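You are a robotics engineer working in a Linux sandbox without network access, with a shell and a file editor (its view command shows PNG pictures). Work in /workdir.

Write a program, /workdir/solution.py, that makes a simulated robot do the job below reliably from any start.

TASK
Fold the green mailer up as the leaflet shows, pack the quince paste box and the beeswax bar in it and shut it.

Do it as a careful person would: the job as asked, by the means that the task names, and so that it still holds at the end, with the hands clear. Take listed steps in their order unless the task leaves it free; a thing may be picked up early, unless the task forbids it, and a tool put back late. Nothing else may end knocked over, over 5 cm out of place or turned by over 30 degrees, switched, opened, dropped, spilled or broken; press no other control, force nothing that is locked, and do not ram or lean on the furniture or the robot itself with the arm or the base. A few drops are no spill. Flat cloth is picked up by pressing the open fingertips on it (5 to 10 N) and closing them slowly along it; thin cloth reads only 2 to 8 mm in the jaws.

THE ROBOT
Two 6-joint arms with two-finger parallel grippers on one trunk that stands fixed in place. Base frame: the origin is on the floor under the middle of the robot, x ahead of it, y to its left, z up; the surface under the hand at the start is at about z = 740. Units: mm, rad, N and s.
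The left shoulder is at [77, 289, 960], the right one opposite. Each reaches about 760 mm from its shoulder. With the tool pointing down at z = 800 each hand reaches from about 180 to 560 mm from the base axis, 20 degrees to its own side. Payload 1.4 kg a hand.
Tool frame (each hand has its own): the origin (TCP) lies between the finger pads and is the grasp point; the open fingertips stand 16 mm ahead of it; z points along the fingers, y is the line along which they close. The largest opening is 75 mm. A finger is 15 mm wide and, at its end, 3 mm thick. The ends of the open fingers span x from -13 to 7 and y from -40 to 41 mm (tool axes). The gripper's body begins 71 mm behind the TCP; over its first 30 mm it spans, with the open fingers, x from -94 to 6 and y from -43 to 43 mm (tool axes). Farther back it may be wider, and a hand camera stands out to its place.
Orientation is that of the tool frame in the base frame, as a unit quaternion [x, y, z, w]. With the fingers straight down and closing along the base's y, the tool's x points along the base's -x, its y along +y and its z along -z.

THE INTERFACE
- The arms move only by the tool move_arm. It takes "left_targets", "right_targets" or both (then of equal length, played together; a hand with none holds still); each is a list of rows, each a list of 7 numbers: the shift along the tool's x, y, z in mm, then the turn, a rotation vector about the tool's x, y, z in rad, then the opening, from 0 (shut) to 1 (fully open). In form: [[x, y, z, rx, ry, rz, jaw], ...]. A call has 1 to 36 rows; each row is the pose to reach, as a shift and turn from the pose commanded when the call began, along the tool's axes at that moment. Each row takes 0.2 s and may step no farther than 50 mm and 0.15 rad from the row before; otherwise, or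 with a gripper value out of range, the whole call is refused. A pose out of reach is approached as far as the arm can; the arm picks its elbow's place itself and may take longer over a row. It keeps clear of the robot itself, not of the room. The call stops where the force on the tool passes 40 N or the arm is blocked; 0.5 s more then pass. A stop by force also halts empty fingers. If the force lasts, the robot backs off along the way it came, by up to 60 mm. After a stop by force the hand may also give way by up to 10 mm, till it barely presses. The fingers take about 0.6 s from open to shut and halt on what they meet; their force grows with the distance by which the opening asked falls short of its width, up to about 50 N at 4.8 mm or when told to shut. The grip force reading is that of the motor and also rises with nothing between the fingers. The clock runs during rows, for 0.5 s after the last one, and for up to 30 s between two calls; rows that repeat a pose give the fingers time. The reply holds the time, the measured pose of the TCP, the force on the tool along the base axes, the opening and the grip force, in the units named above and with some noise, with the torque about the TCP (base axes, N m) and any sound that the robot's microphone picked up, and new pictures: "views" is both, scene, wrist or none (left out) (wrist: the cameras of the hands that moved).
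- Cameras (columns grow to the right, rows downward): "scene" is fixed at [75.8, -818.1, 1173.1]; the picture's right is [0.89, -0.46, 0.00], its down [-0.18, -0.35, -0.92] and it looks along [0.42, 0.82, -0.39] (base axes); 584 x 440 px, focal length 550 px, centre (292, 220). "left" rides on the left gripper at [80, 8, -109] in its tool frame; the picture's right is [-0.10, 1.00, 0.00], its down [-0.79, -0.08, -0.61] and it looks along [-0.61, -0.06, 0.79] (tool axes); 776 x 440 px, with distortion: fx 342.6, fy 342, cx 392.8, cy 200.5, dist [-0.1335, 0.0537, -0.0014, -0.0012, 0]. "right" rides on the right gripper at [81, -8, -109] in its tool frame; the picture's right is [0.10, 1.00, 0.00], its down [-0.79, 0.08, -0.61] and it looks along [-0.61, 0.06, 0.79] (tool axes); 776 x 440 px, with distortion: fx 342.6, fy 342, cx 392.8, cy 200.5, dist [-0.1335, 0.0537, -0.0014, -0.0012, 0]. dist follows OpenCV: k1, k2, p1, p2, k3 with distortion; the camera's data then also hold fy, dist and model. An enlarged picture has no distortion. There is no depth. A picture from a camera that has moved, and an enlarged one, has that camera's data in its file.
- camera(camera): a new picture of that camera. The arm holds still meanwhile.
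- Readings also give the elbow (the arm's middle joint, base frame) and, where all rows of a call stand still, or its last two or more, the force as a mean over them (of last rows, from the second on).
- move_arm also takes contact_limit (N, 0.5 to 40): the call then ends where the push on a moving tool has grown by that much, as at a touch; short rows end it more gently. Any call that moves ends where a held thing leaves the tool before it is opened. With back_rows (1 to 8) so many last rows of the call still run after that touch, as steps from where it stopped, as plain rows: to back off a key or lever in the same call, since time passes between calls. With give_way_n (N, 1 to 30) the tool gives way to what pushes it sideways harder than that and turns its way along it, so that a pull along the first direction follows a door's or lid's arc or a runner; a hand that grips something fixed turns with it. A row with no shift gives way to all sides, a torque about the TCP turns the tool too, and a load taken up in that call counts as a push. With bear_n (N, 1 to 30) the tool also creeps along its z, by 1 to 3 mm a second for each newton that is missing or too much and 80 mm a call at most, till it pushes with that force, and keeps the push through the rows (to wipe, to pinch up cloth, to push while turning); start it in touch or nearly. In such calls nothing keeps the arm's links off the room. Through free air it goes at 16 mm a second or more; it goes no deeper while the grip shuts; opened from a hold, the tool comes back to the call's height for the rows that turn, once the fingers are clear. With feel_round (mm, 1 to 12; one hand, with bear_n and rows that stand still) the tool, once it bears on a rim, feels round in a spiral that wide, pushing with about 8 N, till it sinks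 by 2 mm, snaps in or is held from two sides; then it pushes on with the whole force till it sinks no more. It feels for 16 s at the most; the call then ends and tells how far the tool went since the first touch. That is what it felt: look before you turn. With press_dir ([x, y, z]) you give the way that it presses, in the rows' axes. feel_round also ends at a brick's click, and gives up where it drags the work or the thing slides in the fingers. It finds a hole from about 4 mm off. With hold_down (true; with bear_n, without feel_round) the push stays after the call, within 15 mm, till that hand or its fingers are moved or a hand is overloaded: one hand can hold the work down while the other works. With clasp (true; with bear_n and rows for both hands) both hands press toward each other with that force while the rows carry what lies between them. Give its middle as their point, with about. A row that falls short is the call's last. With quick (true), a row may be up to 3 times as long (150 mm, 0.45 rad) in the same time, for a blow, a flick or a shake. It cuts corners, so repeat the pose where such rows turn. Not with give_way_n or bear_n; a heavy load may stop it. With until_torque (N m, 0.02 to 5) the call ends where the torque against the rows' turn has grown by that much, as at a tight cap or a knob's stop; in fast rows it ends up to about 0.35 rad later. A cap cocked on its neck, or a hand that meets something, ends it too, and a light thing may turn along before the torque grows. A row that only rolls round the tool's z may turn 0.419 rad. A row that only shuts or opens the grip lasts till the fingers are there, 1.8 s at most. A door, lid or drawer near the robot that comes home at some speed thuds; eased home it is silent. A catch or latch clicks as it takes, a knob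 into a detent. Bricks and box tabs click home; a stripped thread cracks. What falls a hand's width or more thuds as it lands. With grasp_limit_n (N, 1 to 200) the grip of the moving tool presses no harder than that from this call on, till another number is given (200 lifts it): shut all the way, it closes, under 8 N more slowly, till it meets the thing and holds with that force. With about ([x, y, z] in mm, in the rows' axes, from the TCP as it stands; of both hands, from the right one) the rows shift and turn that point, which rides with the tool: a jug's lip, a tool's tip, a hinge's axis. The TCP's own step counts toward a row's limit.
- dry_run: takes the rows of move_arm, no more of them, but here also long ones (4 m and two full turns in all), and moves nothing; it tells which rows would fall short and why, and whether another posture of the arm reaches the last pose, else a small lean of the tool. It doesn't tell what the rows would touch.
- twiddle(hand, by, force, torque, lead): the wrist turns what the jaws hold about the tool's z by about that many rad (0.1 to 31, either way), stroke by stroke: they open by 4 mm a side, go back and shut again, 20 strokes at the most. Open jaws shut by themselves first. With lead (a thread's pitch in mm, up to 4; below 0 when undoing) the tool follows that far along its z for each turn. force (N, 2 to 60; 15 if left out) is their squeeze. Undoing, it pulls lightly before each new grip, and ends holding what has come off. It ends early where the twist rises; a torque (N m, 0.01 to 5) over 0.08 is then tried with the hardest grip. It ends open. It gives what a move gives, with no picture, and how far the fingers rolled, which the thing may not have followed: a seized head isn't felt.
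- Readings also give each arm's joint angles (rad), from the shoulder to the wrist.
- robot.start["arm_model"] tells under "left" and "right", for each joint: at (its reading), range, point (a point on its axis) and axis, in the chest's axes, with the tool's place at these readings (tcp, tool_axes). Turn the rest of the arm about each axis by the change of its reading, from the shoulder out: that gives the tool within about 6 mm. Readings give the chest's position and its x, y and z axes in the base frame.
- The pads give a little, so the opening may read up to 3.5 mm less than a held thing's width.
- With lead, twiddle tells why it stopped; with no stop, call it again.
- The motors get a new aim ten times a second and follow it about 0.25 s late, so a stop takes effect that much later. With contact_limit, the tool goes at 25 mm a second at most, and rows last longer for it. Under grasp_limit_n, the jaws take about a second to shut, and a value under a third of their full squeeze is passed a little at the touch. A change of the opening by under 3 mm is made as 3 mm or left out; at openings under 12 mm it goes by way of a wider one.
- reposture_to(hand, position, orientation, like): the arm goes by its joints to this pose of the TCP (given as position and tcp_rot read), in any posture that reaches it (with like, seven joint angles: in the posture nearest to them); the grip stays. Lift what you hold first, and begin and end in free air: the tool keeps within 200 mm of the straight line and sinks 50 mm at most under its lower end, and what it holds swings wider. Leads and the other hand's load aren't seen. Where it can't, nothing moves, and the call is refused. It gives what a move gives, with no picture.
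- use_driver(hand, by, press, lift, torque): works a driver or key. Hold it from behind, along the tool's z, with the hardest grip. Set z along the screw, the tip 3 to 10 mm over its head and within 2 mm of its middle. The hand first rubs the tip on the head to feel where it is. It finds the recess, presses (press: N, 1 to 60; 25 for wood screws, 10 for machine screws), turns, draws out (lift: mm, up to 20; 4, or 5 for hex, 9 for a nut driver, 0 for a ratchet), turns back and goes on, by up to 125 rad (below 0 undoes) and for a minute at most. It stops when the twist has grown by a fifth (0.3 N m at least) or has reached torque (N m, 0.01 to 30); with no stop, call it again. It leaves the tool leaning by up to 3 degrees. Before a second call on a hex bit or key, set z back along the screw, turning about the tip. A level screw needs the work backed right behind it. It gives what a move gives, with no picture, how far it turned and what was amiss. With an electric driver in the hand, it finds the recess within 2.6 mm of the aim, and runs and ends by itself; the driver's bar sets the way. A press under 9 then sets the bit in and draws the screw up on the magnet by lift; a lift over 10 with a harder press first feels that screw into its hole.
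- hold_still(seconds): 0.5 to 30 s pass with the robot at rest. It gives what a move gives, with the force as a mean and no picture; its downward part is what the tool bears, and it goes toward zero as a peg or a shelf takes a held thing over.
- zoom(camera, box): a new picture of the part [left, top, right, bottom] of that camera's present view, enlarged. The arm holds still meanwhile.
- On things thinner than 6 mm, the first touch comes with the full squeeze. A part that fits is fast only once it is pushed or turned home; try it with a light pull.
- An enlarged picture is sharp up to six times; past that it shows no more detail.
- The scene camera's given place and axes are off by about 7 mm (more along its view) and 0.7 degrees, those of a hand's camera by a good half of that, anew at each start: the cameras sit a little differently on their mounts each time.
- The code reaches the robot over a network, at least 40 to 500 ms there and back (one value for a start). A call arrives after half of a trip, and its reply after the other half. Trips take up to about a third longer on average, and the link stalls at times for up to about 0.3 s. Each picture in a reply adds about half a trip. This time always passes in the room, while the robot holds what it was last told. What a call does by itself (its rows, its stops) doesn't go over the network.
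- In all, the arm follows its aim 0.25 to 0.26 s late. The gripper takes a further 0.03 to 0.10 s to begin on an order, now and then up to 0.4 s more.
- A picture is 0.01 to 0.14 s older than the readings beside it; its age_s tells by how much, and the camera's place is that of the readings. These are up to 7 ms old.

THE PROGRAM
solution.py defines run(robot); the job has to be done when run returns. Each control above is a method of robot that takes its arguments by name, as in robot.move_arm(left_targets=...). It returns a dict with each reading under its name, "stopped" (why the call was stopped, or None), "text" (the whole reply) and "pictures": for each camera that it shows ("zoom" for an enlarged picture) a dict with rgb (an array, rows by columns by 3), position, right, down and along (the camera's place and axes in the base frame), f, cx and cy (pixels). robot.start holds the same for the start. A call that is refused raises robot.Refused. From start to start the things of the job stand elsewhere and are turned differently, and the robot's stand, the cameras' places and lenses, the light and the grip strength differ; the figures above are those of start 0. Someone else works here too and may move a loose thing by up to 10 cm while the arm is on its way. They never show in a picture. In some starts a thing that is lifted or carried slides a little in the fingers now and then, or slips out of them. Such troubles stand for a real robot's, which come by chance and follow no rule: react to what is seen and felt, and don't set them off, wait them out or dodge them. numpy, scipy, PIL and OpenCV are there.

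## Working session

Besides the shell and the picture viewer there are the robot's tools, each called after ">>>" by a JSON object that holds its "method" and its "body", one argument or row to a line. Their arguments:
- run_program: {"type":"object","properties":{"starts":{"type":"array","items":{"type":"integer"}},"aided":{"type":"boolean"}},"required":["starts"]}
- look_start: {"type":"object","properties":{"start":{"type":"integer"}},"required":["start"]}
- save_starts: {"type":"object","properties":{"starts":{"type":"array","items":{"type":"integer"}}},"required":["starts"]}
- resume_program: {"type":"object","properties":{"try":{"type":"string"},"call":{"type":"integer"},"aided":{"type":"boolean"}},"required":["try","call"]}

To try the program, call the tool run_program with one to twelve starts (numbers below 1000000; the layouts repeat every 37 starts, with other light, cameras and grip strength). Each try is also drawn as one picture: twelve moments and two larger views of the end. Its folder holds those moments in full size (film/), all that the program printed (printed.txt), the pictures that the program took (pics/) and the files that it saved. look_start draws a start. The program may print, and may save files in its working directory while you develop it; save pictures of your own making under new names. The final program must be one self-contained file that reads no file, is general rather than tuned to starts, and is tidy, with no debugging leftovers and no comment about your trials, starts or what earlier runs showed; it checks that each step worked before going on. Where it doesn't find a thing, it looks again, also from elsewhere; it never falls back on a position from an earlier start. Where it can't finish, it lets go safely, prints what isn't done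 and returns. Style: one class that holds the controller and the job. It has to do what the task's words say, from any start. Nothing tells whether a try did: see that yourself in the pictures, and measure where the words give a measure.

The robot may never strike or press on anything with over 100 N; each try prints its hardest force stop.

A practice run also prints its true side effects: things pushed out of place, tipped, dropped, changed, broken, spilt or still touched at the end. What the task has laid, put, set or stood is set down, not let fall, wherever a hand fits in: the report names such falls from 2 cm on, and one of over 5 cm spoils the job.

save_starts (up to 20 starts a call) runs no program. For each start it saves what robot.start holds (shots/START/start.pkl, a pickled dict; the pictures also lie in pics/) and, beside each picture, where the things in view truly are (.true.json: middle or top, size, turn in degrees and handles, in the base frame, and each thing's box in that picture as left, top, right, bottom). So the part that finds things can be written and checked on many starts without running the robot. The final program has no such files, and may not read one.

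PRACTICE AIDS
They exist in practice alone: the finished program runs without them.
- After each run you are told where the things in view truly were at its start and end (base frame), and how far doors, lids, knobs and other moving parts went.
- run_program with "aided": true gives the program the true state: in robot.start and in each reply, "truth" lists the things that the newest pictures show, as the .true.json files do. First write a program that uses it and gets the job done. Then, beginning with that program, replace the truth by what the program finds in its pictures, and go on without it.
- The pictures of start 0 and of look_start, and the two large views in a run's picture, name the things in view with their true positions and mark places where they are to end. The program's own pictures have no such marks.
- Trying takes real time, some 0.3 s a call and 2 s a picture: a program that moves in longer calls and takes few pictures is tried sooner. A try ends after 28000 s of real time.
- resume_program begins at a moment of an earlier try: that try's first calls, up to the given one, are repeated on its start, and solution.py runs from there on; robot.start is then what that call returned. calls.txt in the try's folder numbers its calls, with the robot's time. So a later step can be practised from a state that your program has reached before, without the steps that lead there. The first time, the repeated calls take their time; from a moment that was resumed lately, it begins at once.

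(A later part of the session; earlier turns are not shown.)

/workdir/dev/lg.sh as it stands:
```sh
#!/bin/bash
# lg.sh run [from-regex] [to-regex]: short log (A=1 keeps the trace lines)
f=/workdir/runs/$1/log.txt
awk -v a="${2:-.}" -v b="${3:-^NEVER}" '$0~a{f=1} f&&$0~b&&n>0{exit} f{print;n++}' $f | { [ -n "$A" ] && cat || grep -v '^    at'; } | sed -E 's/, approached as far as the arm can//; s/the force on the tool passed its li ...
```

```bash
cd /workdir && sed -n 1020,1290p job.py
```

```text
    def steady(self, s, force):
        """Have the hand of the other side press down on the base; gives the free hand and that holder."""
        worker, holder = HANDS[::-s]
        for attempt in range(3):
            tool = leaning(s * self.U, 8, 19)
            self.travel({holder: tip_at(self.spot(-52 * s, -18, 90), tool), worker: self.side_pose(s)}, 110)
            if self.look([worker, holder]) and self.at_home(1.8):
                self.land(holder, self.spot(-52 * s, -14, CARD), leaning(s * self.U, 8, 19), height=40)
                self.lean_on(holder, force)
                return worker, holder
            self.survey()
            self.bring_home()
        raise RuntimeError("the mailer does not stay in reach")

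    # ------------------------------------------------------------ front and back walls

    def pry(self, hand, edge, toward, preload, path, height=60.0):
        """Push a fingertip against the edge of a flat flap and lift the flap by friction, along (ahead, up) points."""
        self.land(hand, edge - toward * 11, leaning(toward, 10, 0), 60, toward, height=height)
        start = self.tip(hand, toward, aimed=True)
        push = [tip_at(start + toward * (11 + preload) * t, leaning(toward, 10 + preload / 3.6 * t, 0), 60, toward)
                for t in np.linspace(0.1, 1, 10) ** 1.5]
        self.move({hand: push}, step=7, bear_n=3)
        start = self.aim[hand][0]
        self.move({hand: [(start + toward * ahead + Z * (up + 5),) for ahead, up in path]}, step=5)
        self.move({hand: [(self.pose(hand)[0] - toward * (25 + path[-1][0]),)]}, step=20)
        self.sync(hand)

    def scoop(self, hand, by, rise=11.0):
        """Slide a fingertip along the table, under an edge that stands a little off it, and raise it."""
        self.shift(hand, by, step=3, bear_n=2)
        self.shift(hand, Z * rise, step=12)

    def push_front(self, u, hand, holder):
        """Get under the front wall and push it far over, as card springs back."""
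        self.land(hand, self.spot(u, -137), leaning(self.V, 32, 0), 38, self.V, height=30)
        floor = self.local(self.tip(hand, self.V))[2]
        self.scoop(hand, self.V * 42)
        path = []
        for a, jaw in zip((14, 30, 48, 68, 90, 110, 126, 138, 146, 149), [38] * 9 + [0]):
            r, lean = np.interp(a, (14, 42, 72), (60, 56, 47)), np.interp(a, (14, 42, 90, 146), (36, 45, 30, 40))
            point = self.spot(u, -59 - r * cos(a) - 2 * sin(a), floor + r * sin(a) - 4 * min(0, cos(a)))
            path.append((point, leaning(self.V, lean, a / 20), jaw))
        self.trace(hand, path, holder, self.V, step=12)

    def fold_front(self):
        """Fold the front wall over, and leave one hand on it."""
        holder, hand = self.lid_hand_first()
        u, ears = -28 * np.sign(self.U[0]), [("front ear", s) for s in (1, -1)]
        for attempt in range(5):
            self.travel({holder: tip_at(self.spot(u, 27, 70), leaning(-self.V, 20, 12)),
                         hand: tip_at(self.spot(u, -150, 80), leaning(self.V, 10, 0), 60, self.V)}, 90)
            if not (self.look([hand, holder], "front") and self.at_home(1.8)):
                self.lay_out()
                continue
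            self.land(holder, self.spot(u, 27, CARD), leaning(-self.V, 20, 12), height=40)
            self.lean_on(holder, 28)
            if self.angles["front"] < 10:
                self.pry(hand, self.spot(u, -124), self.V, 66 + 3 * attempt, [(0, 0), (0, 24), (3, 30)])
                self.angles["front"] = 6
                self.look([hand], "front")
            self.push_front(u, hand, holder)
            self.withdraw(holder, 70)
            self.angles.update(dict.fromkeys(ears, -35), front=149)
            if self.look([holder], "front", *ears) and self.angles["front"] > 130:
                self.shift(hand, -Z * np.clip(0.8 * (150 - self.angles["front"]), 0, 10))
                return
            self.withdraw(hand, 100)
            self.angles = {}
        raise RuntimeError("the front wall does not come up")

    def get_under_back(self, u, hand, holder):
        """Lift the lid by its far edge, slide down its outside and get under the back wall; tells whether it lifted."""
        self.pry(hand, self.spot(u, 297), -self.V, 42, [(0, 0), (0, 45), (12, 90), (42, 133)], height=90)
        self.angles["lid"] = 10
        if not self.look([hand], "lid", "tuck") or self.height_of("tuck", u, 297) < 10:
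            return False
        tool = leaning(-self.V, 48, 5)
        self.move({hand: [tip_at(self.spot(u, v, z), tool) for v, z in ((335, 90), (325, 14))]})
        self.sync(hand)
        self.trace(hand, [(self.spot(u, v, z), tool, 0) for v, z in (
            (318, 9), (275, 9), (262, 60), (215, 118), (172, 128), (152, 70), (141, 25), (136, 7))], holder)
        self.stay([hand], 3, bear_n=2.5)
        self.scoop(hand, -self.V * 27)
        return True

    def fold_back(self):
        """Fold the back wall over while the other hand holds the front wall down, then let both spring up."""
        hand, holder = self.lid_hand_first()
        u, most = self.local(self.tip(holder))[0], 154
        for attempt in range(5):
            if self.angles.get("back", 0) < 30 and not self.get_under_back(u, hand, holder):
                continue
            arc = [(self.spot(u, 59 + 52 * cos(a) + 4.5 * sin(a), 1.5 + 52 * sin(a) - 3 * cos(a)),
                    leaning(-self.V, np.interp(a, (60, 146), (48, 38)), 5), 0)
                   for a in (20, 40, 62, 85, 105, 122, 135, 146, most, most)]
            self.trace(hand, arc, holder)
            self.wait(14)
            away = [tip_at(self.spot(u, v, z), arc[0][1]) for v, z in ((130, 45), (200, 70), (200, 70))]
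            self.move({hand: [tip_at(*point) for point in arc[6:1:-1]] + away}, step=17)
            self.sync(hand)
            self.angles.update({("back ear", s): -20 for s in (1, -1)}, back=88, lid=-4, tuck=0)
            if self.look([hand, holder], "back") and self.angles["back"] > 84 - attempt:
                break
            most += 3 * (self.angles["back"] > 70)
        else:
            raise RuntimeError("the back wall does not stay up")
        self.withdraw(holder, 110)
        self.angles.update({("front ear", s): -22 for s in (1, -1)}, front=90)
        if self.look([holder, hand], "front") and self.angles["front"] < 70:
            raise RuntimeError("the front wall does not stay up")

    # ------------------------------------------------------------ ears

    def fold_ear(self, s, end, hand, holder):
        """Sweep an ear of the back (end 1) or front (end -1) wall round, nearly flat against that wall."""
        inward, path = -s * self.U, []
        for a in (-58, -20, 20, 60, 95, 125, 145, 152 + 4 * end):
            if end < 0:
                swing = np.interp(a, (-20, 70, 150), (-55, 0, 5))
                tool = leaning(inward, np.interp(a, (0, 90), (25, 33)), np.interp(a, (20, 90, 150), (0, 12, 5)))
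            else:
                swing = np.interp(a, (-20, 60, 135), (0, -40, -68))
                tool = leaning(inward, np.interp(a, (30, 100), (50, 44)), 0)
            r = np.interp(a, (-55, 0), (48, 36))
            point = self.spot(s * (95 + r * cos(a)), end * (61 - r * sin(a)), 22)
            path.append((point, self.eased(hand, *tip_at(point, spin(Z, s * swing) @ tool))[1], 0))
        around = [(self.spot(u * s, v * end, z), path[0][1]) for u, v, z in ((190, 0, 55), (185, 80, 45), (165, 108, 38))]
        self.move({hand: [self.eased(hand, *tip_at(*point)) for point in around + path[:1]]})
        self.trace(hand, path[1:], holder, limit=22)
        self.wait(2)
        out = tip_at(self.spot(175 * s, 10 * end, 45), path[2][1])
        self.move({hand: [tip_at(*point) for point in path[-3:2:-1]] + [out]}, step=25)
        self.angles[EARS[end], s] = 88

    def pinch_ear(self, s, end, hand, holder):
        """Shut the fingers where a folded ear stands; tells whether it is between them."""
        tool, grip = leaning(-s * self.U, 5, 20), self.spot(96 * s, 38 * end, 42)
        self.travel({hand: tip_at(grip + Z * 45, tool, 40)}, 90)
        self.trace(hand, [(grip + Z * z, tool, 40) for z in (35, 0)], holder)
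        self.move({hand: [(None, None, 0)]}, grasp_limit_n=15)
        return self.opening(hand) > 1

    def fold_ears(self):
        for s in (1, -1):
            ends = list(EARS)
            for attempt in range(4):
                hand, holder = self.steady(s, 24)
                for end in ends:
                    self.fold_ear(s, end, hand, holder)
                self.side_look(s)
                for end in ends:
                    self.angles[EARS[end], s] = 88 if self.pinch_ear(s, end, hand, holder) else -20
                    self.release(hand, 40, 55)
                self.withdraw(holder, 85)
                ends = [end for end in ends if self.angles[EARS[end], s] < 0]
                if not ends:
                    break
            else:
                raise RuntimeError("an ear does not stay in")

    def stand_up(self, s, end, hand, holder):
        """Swing a wall upright by its ear, till the ear stands on the base."""
        if self.pinch_ear(s, end, hand, holder):
            start, tool = self.tip(hand, aimed=True), self.aim[hand][1]
            self.move({hand: [tip_at(start - self.V * end * 20 * t, spin(self.U, 16 * end * t) @ tool)
                              for t in (0.2, 0.4, 0.6, 0.8, 1, 1, 1, 1)]}, bear_n=7)
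        self.release(hand, 40, 55)

    def square_walls(self, s, hand, holder):
        """Stand up the walls that lean out: their ears would be in the side wall's way."""
        for limit in (90, 85, 83):
            walls = [(end, wall) for end, wall in ((-1, "front"), (1, "back")) if self.angles[wall] < limit]
            for end, wall in walls:
                self.stand_up(s, end, hand, holder)
                self.angles[wall] = 88
            if walls:
                self.side_look(s)

    # ------------------------------------------------------------ side walls

    def raise_side(self, s, hand, holder):
        """Lift a side flap and lay the fingers across its top; tells whether they rest on it."""
        inward = -s * self.U
        if self.height_of(("inner", s), 232 * s, 0) < 14:
            self.pry(hand, self.spot(232 * s, -14), inward, 40, [(0, 0), (2, 30), (12, 55), (26, 75)])
            self.angles["outer", s] = 8
            self.look([hand], ("outer", s), ("inner", s))
        self.land(hand, self.spot(246 * s, -14), leaning(inward, 45, 0), force=2.5, height=70)
        if self.opening(hand) > 1.5:
            self.release(hand, 50, 80)
            return False
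        self.scoop(hand, inward * 36, 42)
        path = [(self.spot(s * (98 + 105 * cos(a)), -14, 1 + 105 * sin(a)), leaning(inward, 45, a / 6), 0)
                for a in (35, 55, 75)]
        path += [(self.spot(s * u, -12, z), leaning(inward, lean, 18), 0)
                 for u, z, lean in ((102, 100, 56), (90, 93, 66), (85, 84, 72), (85, 76, 72))]
        self.trace(hand, path, holder, limit=20)
        self.stay([hand], 4, bear_n=5)
        if self.local(self.tip(hand))[2] > 67 and np.linalg.norm(self.drift(holder)) < 30:
            return True
        self.leave_ridge(s, hand)
        return False

    def leave_ridge(self, s, hand):
        """Ease the push on a side wall's top and lift the hand off; tells whether it still lay on that top."""
        self.stay([hand], 8, bear_n=3)
        height = self.local(self.tip(hand))[2]
        away = tip_at(self.spot(180 * s, -10, 135), leaning(-s * self.U, 42, 12))
        self.move({hand: [(self.pose(hand)[0] + Z * max(60, 110 - height),), away]})
        self.sync(hand)
        return height > 57

    def crease_rim(self, s, hand, holder):
        """Press on the side wall's top while the other hand bends the inner wall down, so that the narrow rim takes the bend.

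        Tells whether the pressing hand stayed in place and the side flap then stands."""
        self.lean_on(hand, 22, -Z)
        self.follow(holder)
        path = [(self.spot(s * (92 - 48 * cos(a) - 2 * sin(a)), -8, 69 - 48 * sin(a) + 2 * cos(a)),
                 leaning(s * self.U, 30, 24), 0) for a in (-10, 20, 40, 55)]
        self.unload(holder, rise=85)
        self.move({holder: [tip_at(self.spot(u * s, -8, 112), path[0][1]) for u in (-10, 42)]})
        self.trace(holder, path, limit=15)
        self.wait(3)
        tool = leaning(s * self.U, 8, 19)
        self.move({holder: [tip_at(*path[2]), tip_at(self.spot(-10 * s, -12, 45), tool),
                            tip_at(self.spot(-54 * s, -14, 8), tool)]})
        self.stay([holder], 5, bear_n=4)
        self.lean_on(holder, 18)
        stayed = self.leave_ridge(s, hand)
        self.angles.update({("outer", s): 52, ("rim", s): 55 * stayed, ("inner", s): 25})
        self.side_look(s, ("outer", s), ("inner", s))
        return stayed and self.angles["outer", s] > 20

    def roll_side(self, s, hand, holder):
        """Gather the side wall between the open fingers, pinch it shut and press it down; tells whether it bore that."""
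        inward = -s * self.U
        path = [(self.spot(s * u, -10, z), leaning(inward, lean, tilt), jaw) for u, z, lean, tilt, jaw in (
            (170, 80, 42, 12, 62), (133, 78, 42, 12, 62), (105, 85, 42, 12, 62), (76, 83, 42, 12, 62), (59, 76, 42, 12, 62),
            (53, 66, 42, 12, 62), (58, 47, 28, 15, 50), (67, 30, 14, 18, 38), (76, 22, 3, 18, 28))]
        self.move({hand: [tip_at(path[0][0] + Z * z, *path[0][1:], -inward) for z in (45, 0)]})
        self.trace(hand, path[1:], holder, -inward, limit=16, step=15)
        tool = leaning(inward, -7, 18)
        self.move({hand: [tip_at(self.spot(93 * s, -10, 20), tool, 22)]
                   + [tip_at(self.spot(97 * s, -10, z), tool) for z in (20, 21, 22, 22, 22)]})
        self.stay([hand], 6, grasp_limit_n=6)
        self.shift(hand, -Z * 6.5, step=3)
        self.move({hand: [(self.pose(hand)[0], leaning(inward, lean, 18), jaw)
                          for jaw, lean in ((13, -7), (16, -7), (20, -7), (30, -5), (40, 2))]}, grasp_limit_n=200)
        self.withdraw(hand, 70)
        self.move({hand: [tip_at(self.spot(u * s, -10, z), leaning(inward, 66, 18)) for u, z in ((100, 100), (85, 78))]})
        for force in (5, 12, 20):
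            self.stay([hand], 5, bear_n=force, hold_down=True)
        return self.leave_ridge(s, hand)

    def lock_side(self, s, hand, holder, clicks):
        """Roll the inner wall over; tells whether the side wall bears a push and there have been more clicks."""
        for attempt in range(3):
            if self.roll_side(s, hand, holder) and self.clicks > clicks:
                self.angles.update({("outer", s): 90, ("rim", s): 93, ("inner", s): 86})
                return True
            if not (self.side_look(s) and self.at_home(2.5)):
                break
        return False

    def fold_side(self, s):
        clicks = self.clicks
        for attempt in range(5):
            hand, holder = self.steady(s, 26)
            if s < 0 and self.angles.get(("outer", s), 0) < 5:
```

```bash
cd /workdir && sed -n 1290,1540p job.py
```

```text
            if s < 0 and self.angles.get(("outer", s), 0) < 5:
                self.square_walls(s, hand, holder)
            locked = (self.raise_side(s, hand, holder) and self.crease_rim(s, hand, holder)
                      and self.lock_side(s, hand, holder, clicks))
            self.withdraw(holder, 85)
            self.survey(("outer", s), *[("inner", s)] * (not locked))
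            if locked and self.angles["outer", s] > 75:
                self.angles["outer", s] = 90
                return
        raise RuntimeError("a side wall does not lock")

    def fold_sides(self):
        for s in (-1, 1):
            self.fold_side(s)
        self.angles.update(front=90, back=90)
        self.loose = ("lid",)

    # ------------------------------------------------------------ packing

    def contains(self, name, views):
        """Whether these views show a good's colour inside the mailer."""
        for view in views:
            for pixels in patches(view, name)[0]:
                u, v, _ = self.local(np.insert(cast(view, pixels, CARD + GOODS[name][2]), 2, 0, axis=1)).T
                if ((np.abs(u) < 88) & (np.abs(v) < 57)).sum() > 200:
                    return True
        return False

    def seat(self, hand, name, view):
        """How a held good sits: how far its middle is ahead of the fingertips and under them, and how it is pitched."""
        tip, level = self.tip(hand), self.pose(hand)[1] @ spin(Y, PACKING_TILT)
        return fit_good(view, name, patches(view, name)[1], lambda x: (tip + level @ (-x[0], 0, x[1]), level @ spin(Y, x[2])),
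                        [np.array([6, 0, pitch]) for pitch in (-20, 0, 20)], (8, 5, 10))[0]

    def carry_in(self, hand, name, u, leeway):
        """Carry a good over the side wall and down to the base, or back to the table if it has slid in the fingers."""
        def held_at(u, v, z):
            return self.spot(u, v, z), leaning(self.U, 0, PACKING_TILT), 0

        beside = -220 * SIDE[hand]
        self.move({hand: [tip_at(*held_at(beside, -10, 24))]}, step=30)
        for station in (beside, u):
            if self.holds(hand, name):
                self.trace(hand, [held_at(station, -8, 122)], limit=10, step=25)
            if not self.holds(hand, name):
                return
            views = {h: self.view(h) for h in HANDS}
            self.recognise(list(views.values()))
            ahead, under, pitch = self.seat(hand, name, views[hand])
            low = under + 0.7 * abs(pitch) + 26
            if under > 9 * leeway or abs(pitch) > 10 * leeway:
                self.move({hand: [tip_at(*held_at(beside, -10, z)) for z in (122, low)]}, step=25)
                return
        for z in (115, 85, 55, low):
            if self.holds(hand, name):
                self.trace(hand, [held_at(u, 3 - ahead, z)], limit=10, step=25)

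    def pack(self, name, u):
        """Set a good down in the mailer, at this distance from its middle."""
        point, yaw = self.parked[name]
        for attempt in range(7):
            hand, *_ = self.take(name, point, yaw, (PACKING_TILT,))
            self.carry_in(hand, name, u, 1 + attempt / 4)
            self.set_down(hand, name)
            self.travel({hand: tip_at(self.spot(u, -35, 105), leaning(self.U, 0, 12), OPEN)}, 100)
            views = [self.view(hand)] + self.survey()
            if self.contains(name, views):
                return
            point, yaw = self.find_good(name, views)
            if (np.abs(self.local(point)[:2]) < (80, 50)).all():
                return
        raise RuntimeError(f"the {name} does not get into the mailer")

    def pack_goods(self):
        for name, u in zip(GOODS, (-30, 30)):
            self.bring_home()
            self.pack(name, u)

    # ------------------------------------------------------------ the lid

    def on_lid(self, lid, u, along, inside):
        """A point by the lid's angle, its distance along the lid from the hinge, and its distance off the inner face."""
        return self.spot(u, 59 - along * sin(lid) - inside * cos(lid), 66.5 + along * cos(lid) - inside * sin(lid))

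    def on_tuck(self, lid, tuck, u, reach):
        """A point on the tuck flap's outside."""
        return self.on_lid(lid, u, 114.5 + reach * cos(tuck) + 2.2 * sin(tuck), reach * sin(tuck) - 2.2 * cos(tuck))

    def wing_tool(self, s, lid):
        """A tool that comes in over a wing from the side, its pads parallel to the lid."""
        up = Z * cos(lid) - self.V * sin(lid)
        return frame(-s * self.U * cos(38) - up * sin(38), up)

    def bend_tuck(self):
        """Sweep the tuck flap round with the left hand, while the right one holds the lid."""
        self.anchor["right"] = self.tip("right")
        _, v, z = self.local(self.anchor["right"])
        lid, path = np.degrees(np.arctan2(59 - v, z - 66.5)), []
        for tuck in (-35, 0, 14, 26, 38, 55, 78, 95, 108, 108):
            tool = leaning(self.U, 22, np.interp(tuck, (48, 133), (12, 40)))
            path.append((self.on_tuck(lid, tuck, -15, 47) + tool[:, 0] * 7 * np.clip((tuck - 78) / 20, -1, 1), tool, 0))
        self.travel({"left": tip_at(*path[0])}, 270)
        self.trace("left", path[1:], "right", limit=32)
        self.move({"left": [tip_at(*path[5])] + [tip_at(path[3][0] + Z * 30 - self.U * u, path[3][1]) for u in (0, 150)]})

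    def crease_tuck(self):
        """Pinch the lid through its flat wing, tip it forward to have the tuck flap bent, and stand it up again."""
        def grip(lid, jaw=0.0, back=0.0):
            tool = self.wing_tool(1, lid)
            return self.on_lid(lid, 58, 78, 0) - tool[:, 2] * back, tool, jaw

        for attempt in range(4):
            self.angles["tuck"] = 0
            self.survey("lid", "tuck")
            self.bring_home()
            if self.angles["tuck"] > 38:
                return
            self.travel({"right": tip_at(*grip(self.angles["lid"], 60, 125))}, 200)
            self.trace("right", [grip(self.angles["lid"], 60, back) for back in (50, 0)])
            self.move({"right": [(None, None, 0)]})
            if self.opening("right") > 1:
                self.trace("right", [grip(10), grip(22)], limit=10)
                self.stay(["right"], 5, bear_n=6)
                self.angles["lid"] = 22
                self.side_look(-1)
                self.bend_tuck()
                self.trace("right", [grip(8), grip(-8)], limit=10)
                self.angles["lid"] = 0
            self.release("right", 50, 125)
        raise RuntimeError("the tuck flap does not take a crease")

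    def fold_wing(self, s, hand, holder, tipped):
        """Sweep a wing round and pinch it against the lid for a moment; tells whether both were between the fingers.

        The push tips the lid forward, so the finger's way is laid out for a lid that gives as far as `tipped`."""
        lid = self.angles["lid"]
        tool = self.wing_tool(s, lid)
        path = [(self.on_lid(lid + part * (tipped - lid), s * (87 + 38 * cos(a) + 2 * sin(a)),
                             np.interp(a, (70, 125), (47 - tipped / 4, 56)), 38 * sin(a) - 4 * cos(a)), tool, jaw)
                for a, part, jaw in ((-35, 0, 0), (5, 0.5, 12), (27, 1, 36), (48, 1, 50), (70, 0.75, 60),
                                     (95, 0.25, 64), (125, 0, 50), (145, 0, 38))]
        self.travel({hand: tip_at(self.on_lid(lid, 190 * s, 60, -36), tool)}, 160)
        self.trace(hand, path, holder, self.V, limit=20)
        self.follow(holder)
        self.move({hand: [tip_at(self.on_lid(lid, 56 * s, 56, 1.5), tool)] * 4})
        self.wait(0.8)
        pinched = self.opening(hand) > 4.2
        self.move({hand: [(self.pose(hand)[0], None, 20)] * 3})
        self.sync(hand)
        self.trace(hand, [(self.on_lid(lid, u * s, 62, inside), tool, jaw)
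                          for u, inside, jaw in ((62, 24, 34), (85, 36, 46), (150, 36, 46))], holder, self.V, limit=10)
        self.sync(hand)
        return pinched

    def fold_wings(self):
        for s in (-1, 1):
            hand, holder = HANDS[::-s]
            for tipped in (19, 30, 8, 38, 22):
                pinched = self.pinch_front(holder)
                if pinched:
                    self.lean_on(holder, 14, -Z)
                    self.side_look(s)
                    pinched = self.fold_wing(s, hand, holder, tipped)
                if pinched:
                    self.angles["wing", s] = 95
                self.release(holder, 50, 60)
                self.survey()
                self.bring_home()
                if pinched:
                    break
            else:
                raise RuntimeError("a wing of the lid does not fold")

    def astride(self, tilt):
        """A tool whose fingers stand before and behind the lid's front edge."""
        return spin(self.U, tilt) @ tilted(self.U, 25)

    def tuck_in(self, farther):
        """With the right hand on a side wall, curl the tuck flap back, lead it down behind the front wall and press."""
        self.move({"right": [tip_at(self.spot(u, -5, z), leaning(-self.U, 66, 18)) for u, z in ((170, 105), (105, 90), (93, 76))]})
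        self.stay(["right"], 4, bear_n=5)
        self.lean_on("right", 18, -Z)
        self.side_look(-1, "lid", "tuck")
        lid, tuck = self.angles["lid"], self.angles["tuck"]
        steps = [(lid, tuck - 22, 14 - lid / 5, 75)]
        steps += [step for step in ((8, 55, 10, 75), (26, 60, 5, 75), (40, 70, 3, 75)) if step[0] >= min(lid, 40)]
        steps += [(44, 88, 3, 68), (45, 102, 6, 60)] + [(45, 110 + farther, 9, 54)] * 2
        path = [(self.on_tuck(lid, tuck, 10, 40), self.astride(tilt), jaw) for lid, tuck, tilt, jaw in steps]
        self.travel({"left": tip_at(path[0][0] + Z * 15, *path[0][1:], self.V)}, self.height_of("tuck", 0, 297) + 40)
        self.trace("left", path[:-4], "right", self.V, limit=22)
        self.trace("left", path[-4:], "right", self.V, limit=32)
        for v, z, tilt, facing, limit in ((farther - 47, 95, 13, 1, 14), (farther - 50, 82, 15, 1, 16),
                                          (-52, 72, 16, 1, 16), (-8, 87, 8, -1, 5), (-28, 89, 0, -1, 8)):
            self.trace("left", [(self.spot(10, v, z), self.astride(tilt), 54)], "right", facing * self.V, limit, 12)
        self.stay(["right"], 8, bear_n=3)
        position = self.pose("right")[0]
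        self.move({"right": [(position + Z * 12,), (position + Z * 50 + self.U * 90,)]})
        self.sync("right")
        self.stay(["left"], 10, bear_n=8)

    def shut(self):
        """Shut the lid, hold it till its crease has set, and see that it stays."""
        for attempt in range(5):
            if self.angles["lid"] < 68:
                self.tuck_in(3 * attempt)
            else:
                self.land("left", self.spot(0, -32, self.height_of("lid", 0, 215) + 5), tilted(self.U, 15), height=130)
            self.stay(["left"], 10, bear_n=16)
            self.wait(12 + 4 * attempt)
            self.unload("left")
            self.wait(6)
            self.angles.update(lid=90, tuck=88)
            self.survey("lid", "tuck")
            if self.angles["lid"] > 82:
                return
        raise RuntimeError("the lid does not stay shut")

    # ------------------------------------------------------------ the job

    def let_go(self):
        """Open the fingers of both hands a little and take the hands clear."""
        for hand in HANDS:
            self.sync(hand)
            self.move({hand: [(None, None, min(OPEN, self.opening(hand) + 15))] * 2}, grasp_limit_n=200)
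            self.withdraw(hand, 90)
        self.rest(*HANDS, height=200)

    def steps(self):
        return [("clear a place for the mailer", self.prepare), ("fold the front wall", self.fold_front),
                ("fold the back wall", self.fold_back), ("turn the mailer", self.face_robot),
                ("fold the ears", self.fold_ears), ("fold the side walls", self.fold_sides),
                ("pack the goods", self.pack_goods), ("crease the tuck flap", self.crease_tuck),
                ("fold the wings", self.fold_wings), ("shut the lid", self.shut)]

    def work(self, steps):
        for number, (_, step) in enumerate(steps):
            try:
                step()
            except (RuntimeError, self.robot.Refused) as trouble:
                self.let_go()
                print(f"Stopped, as {trouble}. Not done: {', '.join(what for what, _ in steps[number:])}.")
                return
        self.rest(*HANDS)
        print("The mailer is folded, packed and shut.")


def run(robot):
    packer = Packer(robot)
    packer.work(packer.steps())
```

```bash
cd /workdir && cat runs/085_start30/printed.txt | tail -5; A=0 W=170 dev/lg.sh 085_start30 2>/dev/null | grep -v '^ *$' | head -150
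```

```text
==== shut  call 708 t1011
==== tuck_in -28 call 708 t1011
  tuck_in r [93,-7,69] lag [0,2,-1] F [0,-2,4] open 0.0
  lean r [88,-7,66] lag [5,2,-6] F [7,-2,17] open 0.0
  look01 l [0.82] [426,-9,-90] err [3,-1,0] lid=-4(-3) tuck=50(51) | Rr=94 Rw=95 Rfe=90 Ro=90 Lr=91 Ri=86 Lw=95 Lfe=90 Rbe=90 Lo=90 Li=89 Lbe=90 front=90 lid=-3 back=90 t
    at [11,54,223] err [1,2,5] lag [-1,-2,-5] F [5,7,2] holder [82,-10,66] [5,-1,19]
    at [8,7,194] err [-1,-2,-6] lag [0,0,1] F [0,1,-1] holder [81,-10,66] [7,-2,21]
    at [9,-27,177] err [0,5,3] lag [1,-5,-2] F [3,7,2] holder [81,-10,66] [6,-2,20]
    at [9,-56,142] err [0,-2,-1] lag [1,-3,-2] F [2,4,2] holder [81,-10,66] [6,-1,20]
  #721 traced off [3,-1,0] Rw=98 lid=46 tuck=64
    at [8,-57,126] err [-2,-5,3] lag [3,2,-5] F [-1,-1,3] holder [81,-10,66] [6,0,20]
    at [8,-54,114] err [-2,-8,-1] lag [4,10,-4] F [-2,-2,4] holder [81,-10,66] [6,0,18]
    at [8,-53,121] err [-1,2,-4] lag [6,9,0] F [1,0,3] holder [81,-10,66] [5,-2,19]
    at [10,-52,125] err [1,3,-1] lag [5,6,1] F [-2,-2,0] holder [81,-10,66] [6,-1,19]
  #726 traced off [3,-1,0] lid=49 tuck=87
    at [12,-68,96] err [3,7,1] lag [3,0,-1] F [-2,-1,2] holder [81,-10,66] [6,0,20]
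  #728 traced off [3,-1,0] Rw=103 lid=63 tuck=80
    at [13,-72,84] err [4,6,2] lag [-1,-6,-3] F [2,1,2] holder [81,-10,66] [5,-1,19]
  #730 traced off [3,-1,0] Rw=108 lid=69 tuck=76
    at [10,-65,71] err [1,-13,-1] lag [-2,6,-3] F [-2,-7,4] holder [81,-10,66] [5,0,20]
  #732 traced off [3,-1,0] Rw=126 lid=80 tuck=73
    at [10,-10,88] err [1,-1,1] lag [-3,6,-2] F [0,-6,1] holder [81,-10,66] [4,0,19]
  #734 traced off [2,-1,0] Rw=117 lid=77 tuck=70
    at [8,-14,93] err [-1,14,4] lag [-2,-7,-6] F [0,-1,1] holder [81,-10,65] [7,-2,20]
  #736 traced off [2,-1,0] Rw=112 lid=74 tuck=56
  tuck_in r [82,-9,67] lag [5,2,-2] F [0,3,8] open 0.0
  tuck_in l [7,-45,75] lag [-2,-4,-2] F [0,-1,4] open 53.5
  #740 tuck_in off [2,1,0] Rw=95 lid=86 tuck=51
  shut l [7,-45,71] lag [-1,-4,-4] F [-3,-4,16] open 53.1
  look02 l+r [0.92] [426,-8,-90] err [1,0,0] lid=57(55) tuck=42(45) | lid=55 tuck=45
==== tuck_in 3 call 748 t1078
  tuck_in r [90,-9,69] lag [3,4,-1] F [0,-2,4] open 0.0
  lean r [86,-9,67] lag [7,4,-6] F [6,-2,17] open 0.0
  look03 l [0.93] [427,-8,-91] err [3,-2,-1] lid=57(54) tuck=42(45) | 
    at [11,-74,142] err [1,1,1] lag [-1,-1,-1] F [1,0,1] holder [86,-11,66] [4,0,18]
    at [11,-52,142] err [1,1,-1] lag [-2,-2,0] F [-3,-5,-1] holder [86,-11,66] [5,-1,19]
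  #759 traced off [3,-2,-1] 
    at [9,-55,125] err [0,-3,1] lag [-2,1,-1] F [1,1,1] holder [85,-11,66] [5,-1,19]
    at [8,-55,113] err [-1,-9,-2] lag [0,10,0] F [0,-2,0] holder [85,-11,66] [6,-1,20]
    at [9,-49,112] err [-1,-10,1] lag [1,21,-1] F [-2,-8,3] holder [85,-10,66] [4,-1,19]
    at [9,-38,111] err [1,1,0] lag [1,22,0] F [-3,-9,2] holder [84,-10,66] [2,1,17]
  #764 traced off [-4,-3,3] lid=72 back=87 tuck=49
    at [10,-44,94] err [2,0,-1] lag [-1,14,1] F [2,1,2] holder [84,-10,66] [4,0,20]
  #766 traced off [-4,-3,3] Rw=102 lid=81
    at [10,-46,83] err [2,1,1] lag [-2,15,0] F [1,0,4] holder [84,-10,66] [4,0,18]
  #768 traced off [-4,-3,3] Rw=115 lid=87
    at [10,-47,78] err [1,5,6] lag [-4,11,-6] F [-1,-4,12] holder [84,-10,66] [6,1,20]
  #770 traced off [-4,-3,3] Rw=119 lid=88
    at [10,2,90] err [2,10,3] lag [-4,-5,-5] F [-2,-3,1] holder [84,-10,66] [4,0,18]
  #772 traced off [-4,-3,3] Rw=116 lid=85 back=89 tuck=47
    at [8,-22,88] err [-1,6,-1] lag [-3,-11,-3] F [-1,-1,1] holder [84,-10,66] [2,1,19]
  #774 traced off [-4,-3,3] Rw=103 lid=78
  tuck_in r [85,-9,68] lag [8,3,-2] F [0,2,8] open 0.0
  tuck_in l [8,-53,72] lag [-3,-7,-2] F [-2,-4,9] open 54.1
  #778 tuck_in off [-3,0,4] Rw=95 lid=87 tuck=43
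  shut l [8,-54,71] lag [-3,-6,-4] F [-2,-3,16] open 54.1
  look04 l+r [0.88] [431,-7,-95] err [2,-1,0] lid=58(55) tuck=40(44) | lid=55
==== tuck_in 6 call 786 t1145
  tuck_in r [91,-8,70] lag [2,3,-1] F [2,-1,5] open 0.0
  lean r [86,-8,67] lag [7,3,-6] F [6,-3,16] open 0.0
  look05 l [0.93] [433,-4,-95] err [3,-1,0] lid=57(55) tuck=39(44) | back=91
    at [8,-76,143] err [-1,0,2] lag [1,0,-2] F [0,-1,1] holder [88,-10,67] [6,-1,18]
    at [10,-52,141] err [0,1,-2] lag [1,0,0] F [-1,-5,0] holder [88,-10,67] [6,-1,18]
  #797 traced off [3,-1,0] 
    at [9,-54,124] err [-1,-2,0] lag [2,2,-1] F [1,2,2] holder [88,-10,67] [8,-3,19]
    at [8,-54,113] err [-1,-9,-3] lag [4,11,2] F [1,2,2] holder [87,-10,66] [7,-1,19]
    at [9,-45,111] err [0,-8,1] lag [4,20,1] F [0,-6,3] holder [87,-9,66] [6,0,19]
    at [12,-21,111] err [3,16,1] lag [1,5,1] F [-2,-5,0] holder [87,-9,66] [5,0,19]
  #802 traced off [1,-2,0] lid=65 back=89 tuck=46
    at [11,-28,96] err [2,12,1] lag [-1,-6,0] F [2,4,1] holder [87,-9,66] [5,0,18]
  #804 traced off [1,-2,0] lid=74 back=91
    at [10,-37,85] err [2,7,3] lag [-3,-14,-4] F [3,6,1] holder [87,-9,66] [6,-1,19]
  #806 traced off [1,-2,0] Rw=102 lid=81
    at [10,-40,78] err [1,12,6] lag [-5,-27,-10] F [-1,5,7] holder [87,-9,66] [6,-2,21]
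  #808 traced off [1,-2,0] Rw=112 lid=84
    at [11,4,91] err [2,11,4] lag [-3,-16,-7] F [-2,-2,2] holder [87,-9,66] [6,-1,20]
  #810 traced off [1,-2,0] 
    at [6,-32,86] err [-3,-4,-3] lag [1,-3,0] F [0,0,0] holder [87,-9,66] [5,-1,18]
  #812 traced off [2,-2,0] 
  tuck_in r [88,-8,68] lag [8,1,-2] F [0,1,8] open 0.0
  tuck_in l [7,-60,73] lag [1,-2,-2] F [-1,-3,9] open 53.5
  #816 tuck_in off [2,2,1] Rw=95 lid=87 tuck=43
  shut l [6,-60,71] lag [1,-2,-4] F [-2,-4,16] open 53.5
  look06 l+r [0.87] [432,-4,-96] err [1,1,0] lid=57(55) tuck=39(42) | lid=55
==== tuck_in 9 call 824 t1216
  tuck_in r [92,-6,70] lag [1,1,-1] F [2,-2,4] open 0.0
  lean r [87,-6,67] lag [6,1,-6] F [6,-2,17] open 0.0
  look07 l [0.92] [433,-3,-96] err [2,-2,0] lid=57(55) tuck=38(42) | 
    at [8,-74,142] err [-1,1,0] lag [1,-1,0] F [1,0,1] holder [86,-8,67] [9,-3,19]
    at [9,-53,142] err [0,-1,0] lag [1,-1,0] F [-1,-5,-1] holder [86,-8,67] [8,-1,20]
  #835 traced off [2,-3,0] 
    at [8,-55,125] err [-1,-3,1] lag [2,2,0] F [1,-1,2] holder [86,-8,67] [7,-2,18]
    at [8,-55,112] err [-1,-10,-4] lag [3,12,3] F [2,1,1] holder [86,-8,66] [5,-1,18]
    at [11,-42,111] err [2,-8,1] lag [2,21,2] F [-2,-10,2] holder [85,-7,66] [3,0,17]
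    at [8,-35,110] err [0,-2,0] lag [3,24,2] F [-3,-9,2] holder [85,-6,66] [1,0,18]
  #840 traced off [-8,-3,5] lid=72 back=87 tuck=48
    at [6,-42,91] err [-2,-6,-4] lag [3,20,5] F [2,1,2] holder [85,-6,66] [2,-1,20]
  #842 traced off [-8,-3,5] Rw=98 lid=82
    at [6,-43,82] err [-2,-4,0] lag [4,19,4] F [1,-1,3] holder [85,-6,66] [2,-1,20]
  #844 traced off [-8,-3,5] Rw=103 lid=87
    at [8,-46,76] err [0,4,4] lag [3,11,-1] F [0,-2,10] holder [85,-6,66] [2,-1,21]
  #846 traced off [-8,-3,5] Rw=98 lid=89 tuck=37
    at [6,-1,87] err [-2,5,0] lag [3,0,0] F [-2,-5,0] holder [85,-6,66] [3,-2,20]
  #848 traced off [-8,-3,5] tuck=40
    at [9,-24,89] err [1,2,0] lag [3,-2,0] F [-2,-3,2] holder [85,-6,66] [3,-1,20]
  #850 traced off [-8,-3,5] back=89
  tuck_in r [87,-4,68] lag [6,-3,-2] F [-2,3,8] open 0.0
  tuck_in l [9,-52,73] lag [2,-1,-2] F [-1,-1,9] open 53.8
  #854 tuck_in off [-7,4,5] Rw=95 lid=87
  shut l [9,-52,71] lag [3,-1,-4] F [-4,-5,17] open 53.8
  look08 l+r [0.92] [441,-5,-101] err [1,1,0] lid=58(56) tuck=37(42) | lid=56
==== tuck_in 12 call 862 t1292
  tuck_in r [92,-7,70] lag [1,2,-2] F [2,-2,6] open 0.0
  lean r [86,-6,68] lag [7,1,-6] F [7,-2,17] open 0.0
  look09 l [0.92] [443,-1,-101] err [0,-2,0] lid=57(55) tuck=38(42) | back=91
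    at [10,-73,143] err [1,1,1] lag [-1,-1,-1] F [0,-1,1] holder [88,-7,66] [6,-3,19]
    at [9,-53,142] err [0,0,-1] lag [-1,-2,0] F [-2,-5,-1] holder [88,-7,66] [5,-2,18]
  #873 traced off [0,-3,0] 
    at [8,-55,124] err [-1,-3,0] lag [0,1,0] F [1,0,2] holder [88,-7,66] [6,-1,19]
    at [7,-55,113] err [-2,-9,-2] lag [2,10,1] F [1,3,1] holder [88,-7,66] [6,-2,20]
    at [12,-23,111] err [3,10,2] lag [-1,1,0] F [-2,-4,1] holder [88,-7,66] [4,-2,19]
    at [11,-28,108] err [2,5,-1] lag [-3,-4,1] F [2,5,0] holder [88,-7,66] [5,-3,19]
  #878 traced off [-1,-3,0] lid=68 tuck=48
    at [9,-33,96] err [1,1,1] lag [-3,-5,1] F [2,4,-1] holder [88,-7,66] [5,-2,19]
  #880 traced off [-1,-3,0] lid=75
    at [8,-36,84] err [0,1,2] lag [-3,-7,-2] F [2,5,1] holder [88,-7,66] [4,-2,20]
  #882 traced off [-1,-3,0] lid=82
    at [8,-42,76] err [-1,9,4] lag [-3,-17,-5] F [1,4,2] holder [88,-7,66] [4,-3,18]
  #884 traced off [-1,-3,0] lid=86
    at [7,-6,86] err [-1,1,-1] lag [1,-5,-1] F [-2,-4,1] holder [87,-7,66] [6,-3,20]
  #886 traced off [-1,-3,0] 
    at [9,-28,88] err [0,0,-1] lag [0,-5,0] F [1,0,0] holder [87,-7,66] [4,-2,20]
  #888 traced off [-1,-3,0] 
  tuck_in r [90,-5,68] lag [7,-1,-2] F [-1,1,8] open 0.0
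  tuck_in l [9,-57,73] lag [0,-4,-2] F [0,0,10] open 53.8
  #892 tuck_in off [1,4,1] tuck=42
  shut l [9,-57,71] lag [0,-4,-4] F [-2,-2,17] open 53.5
  look10 l+r [0.91] [442,-4,-102] err [1,0,-1] lid=58(56) tuck=38(43) | Lr=89 lid=56
Stopped,as the lid does not stay shut. Not done: shut the lid.
  #906 end off [1,0,-1] 
```

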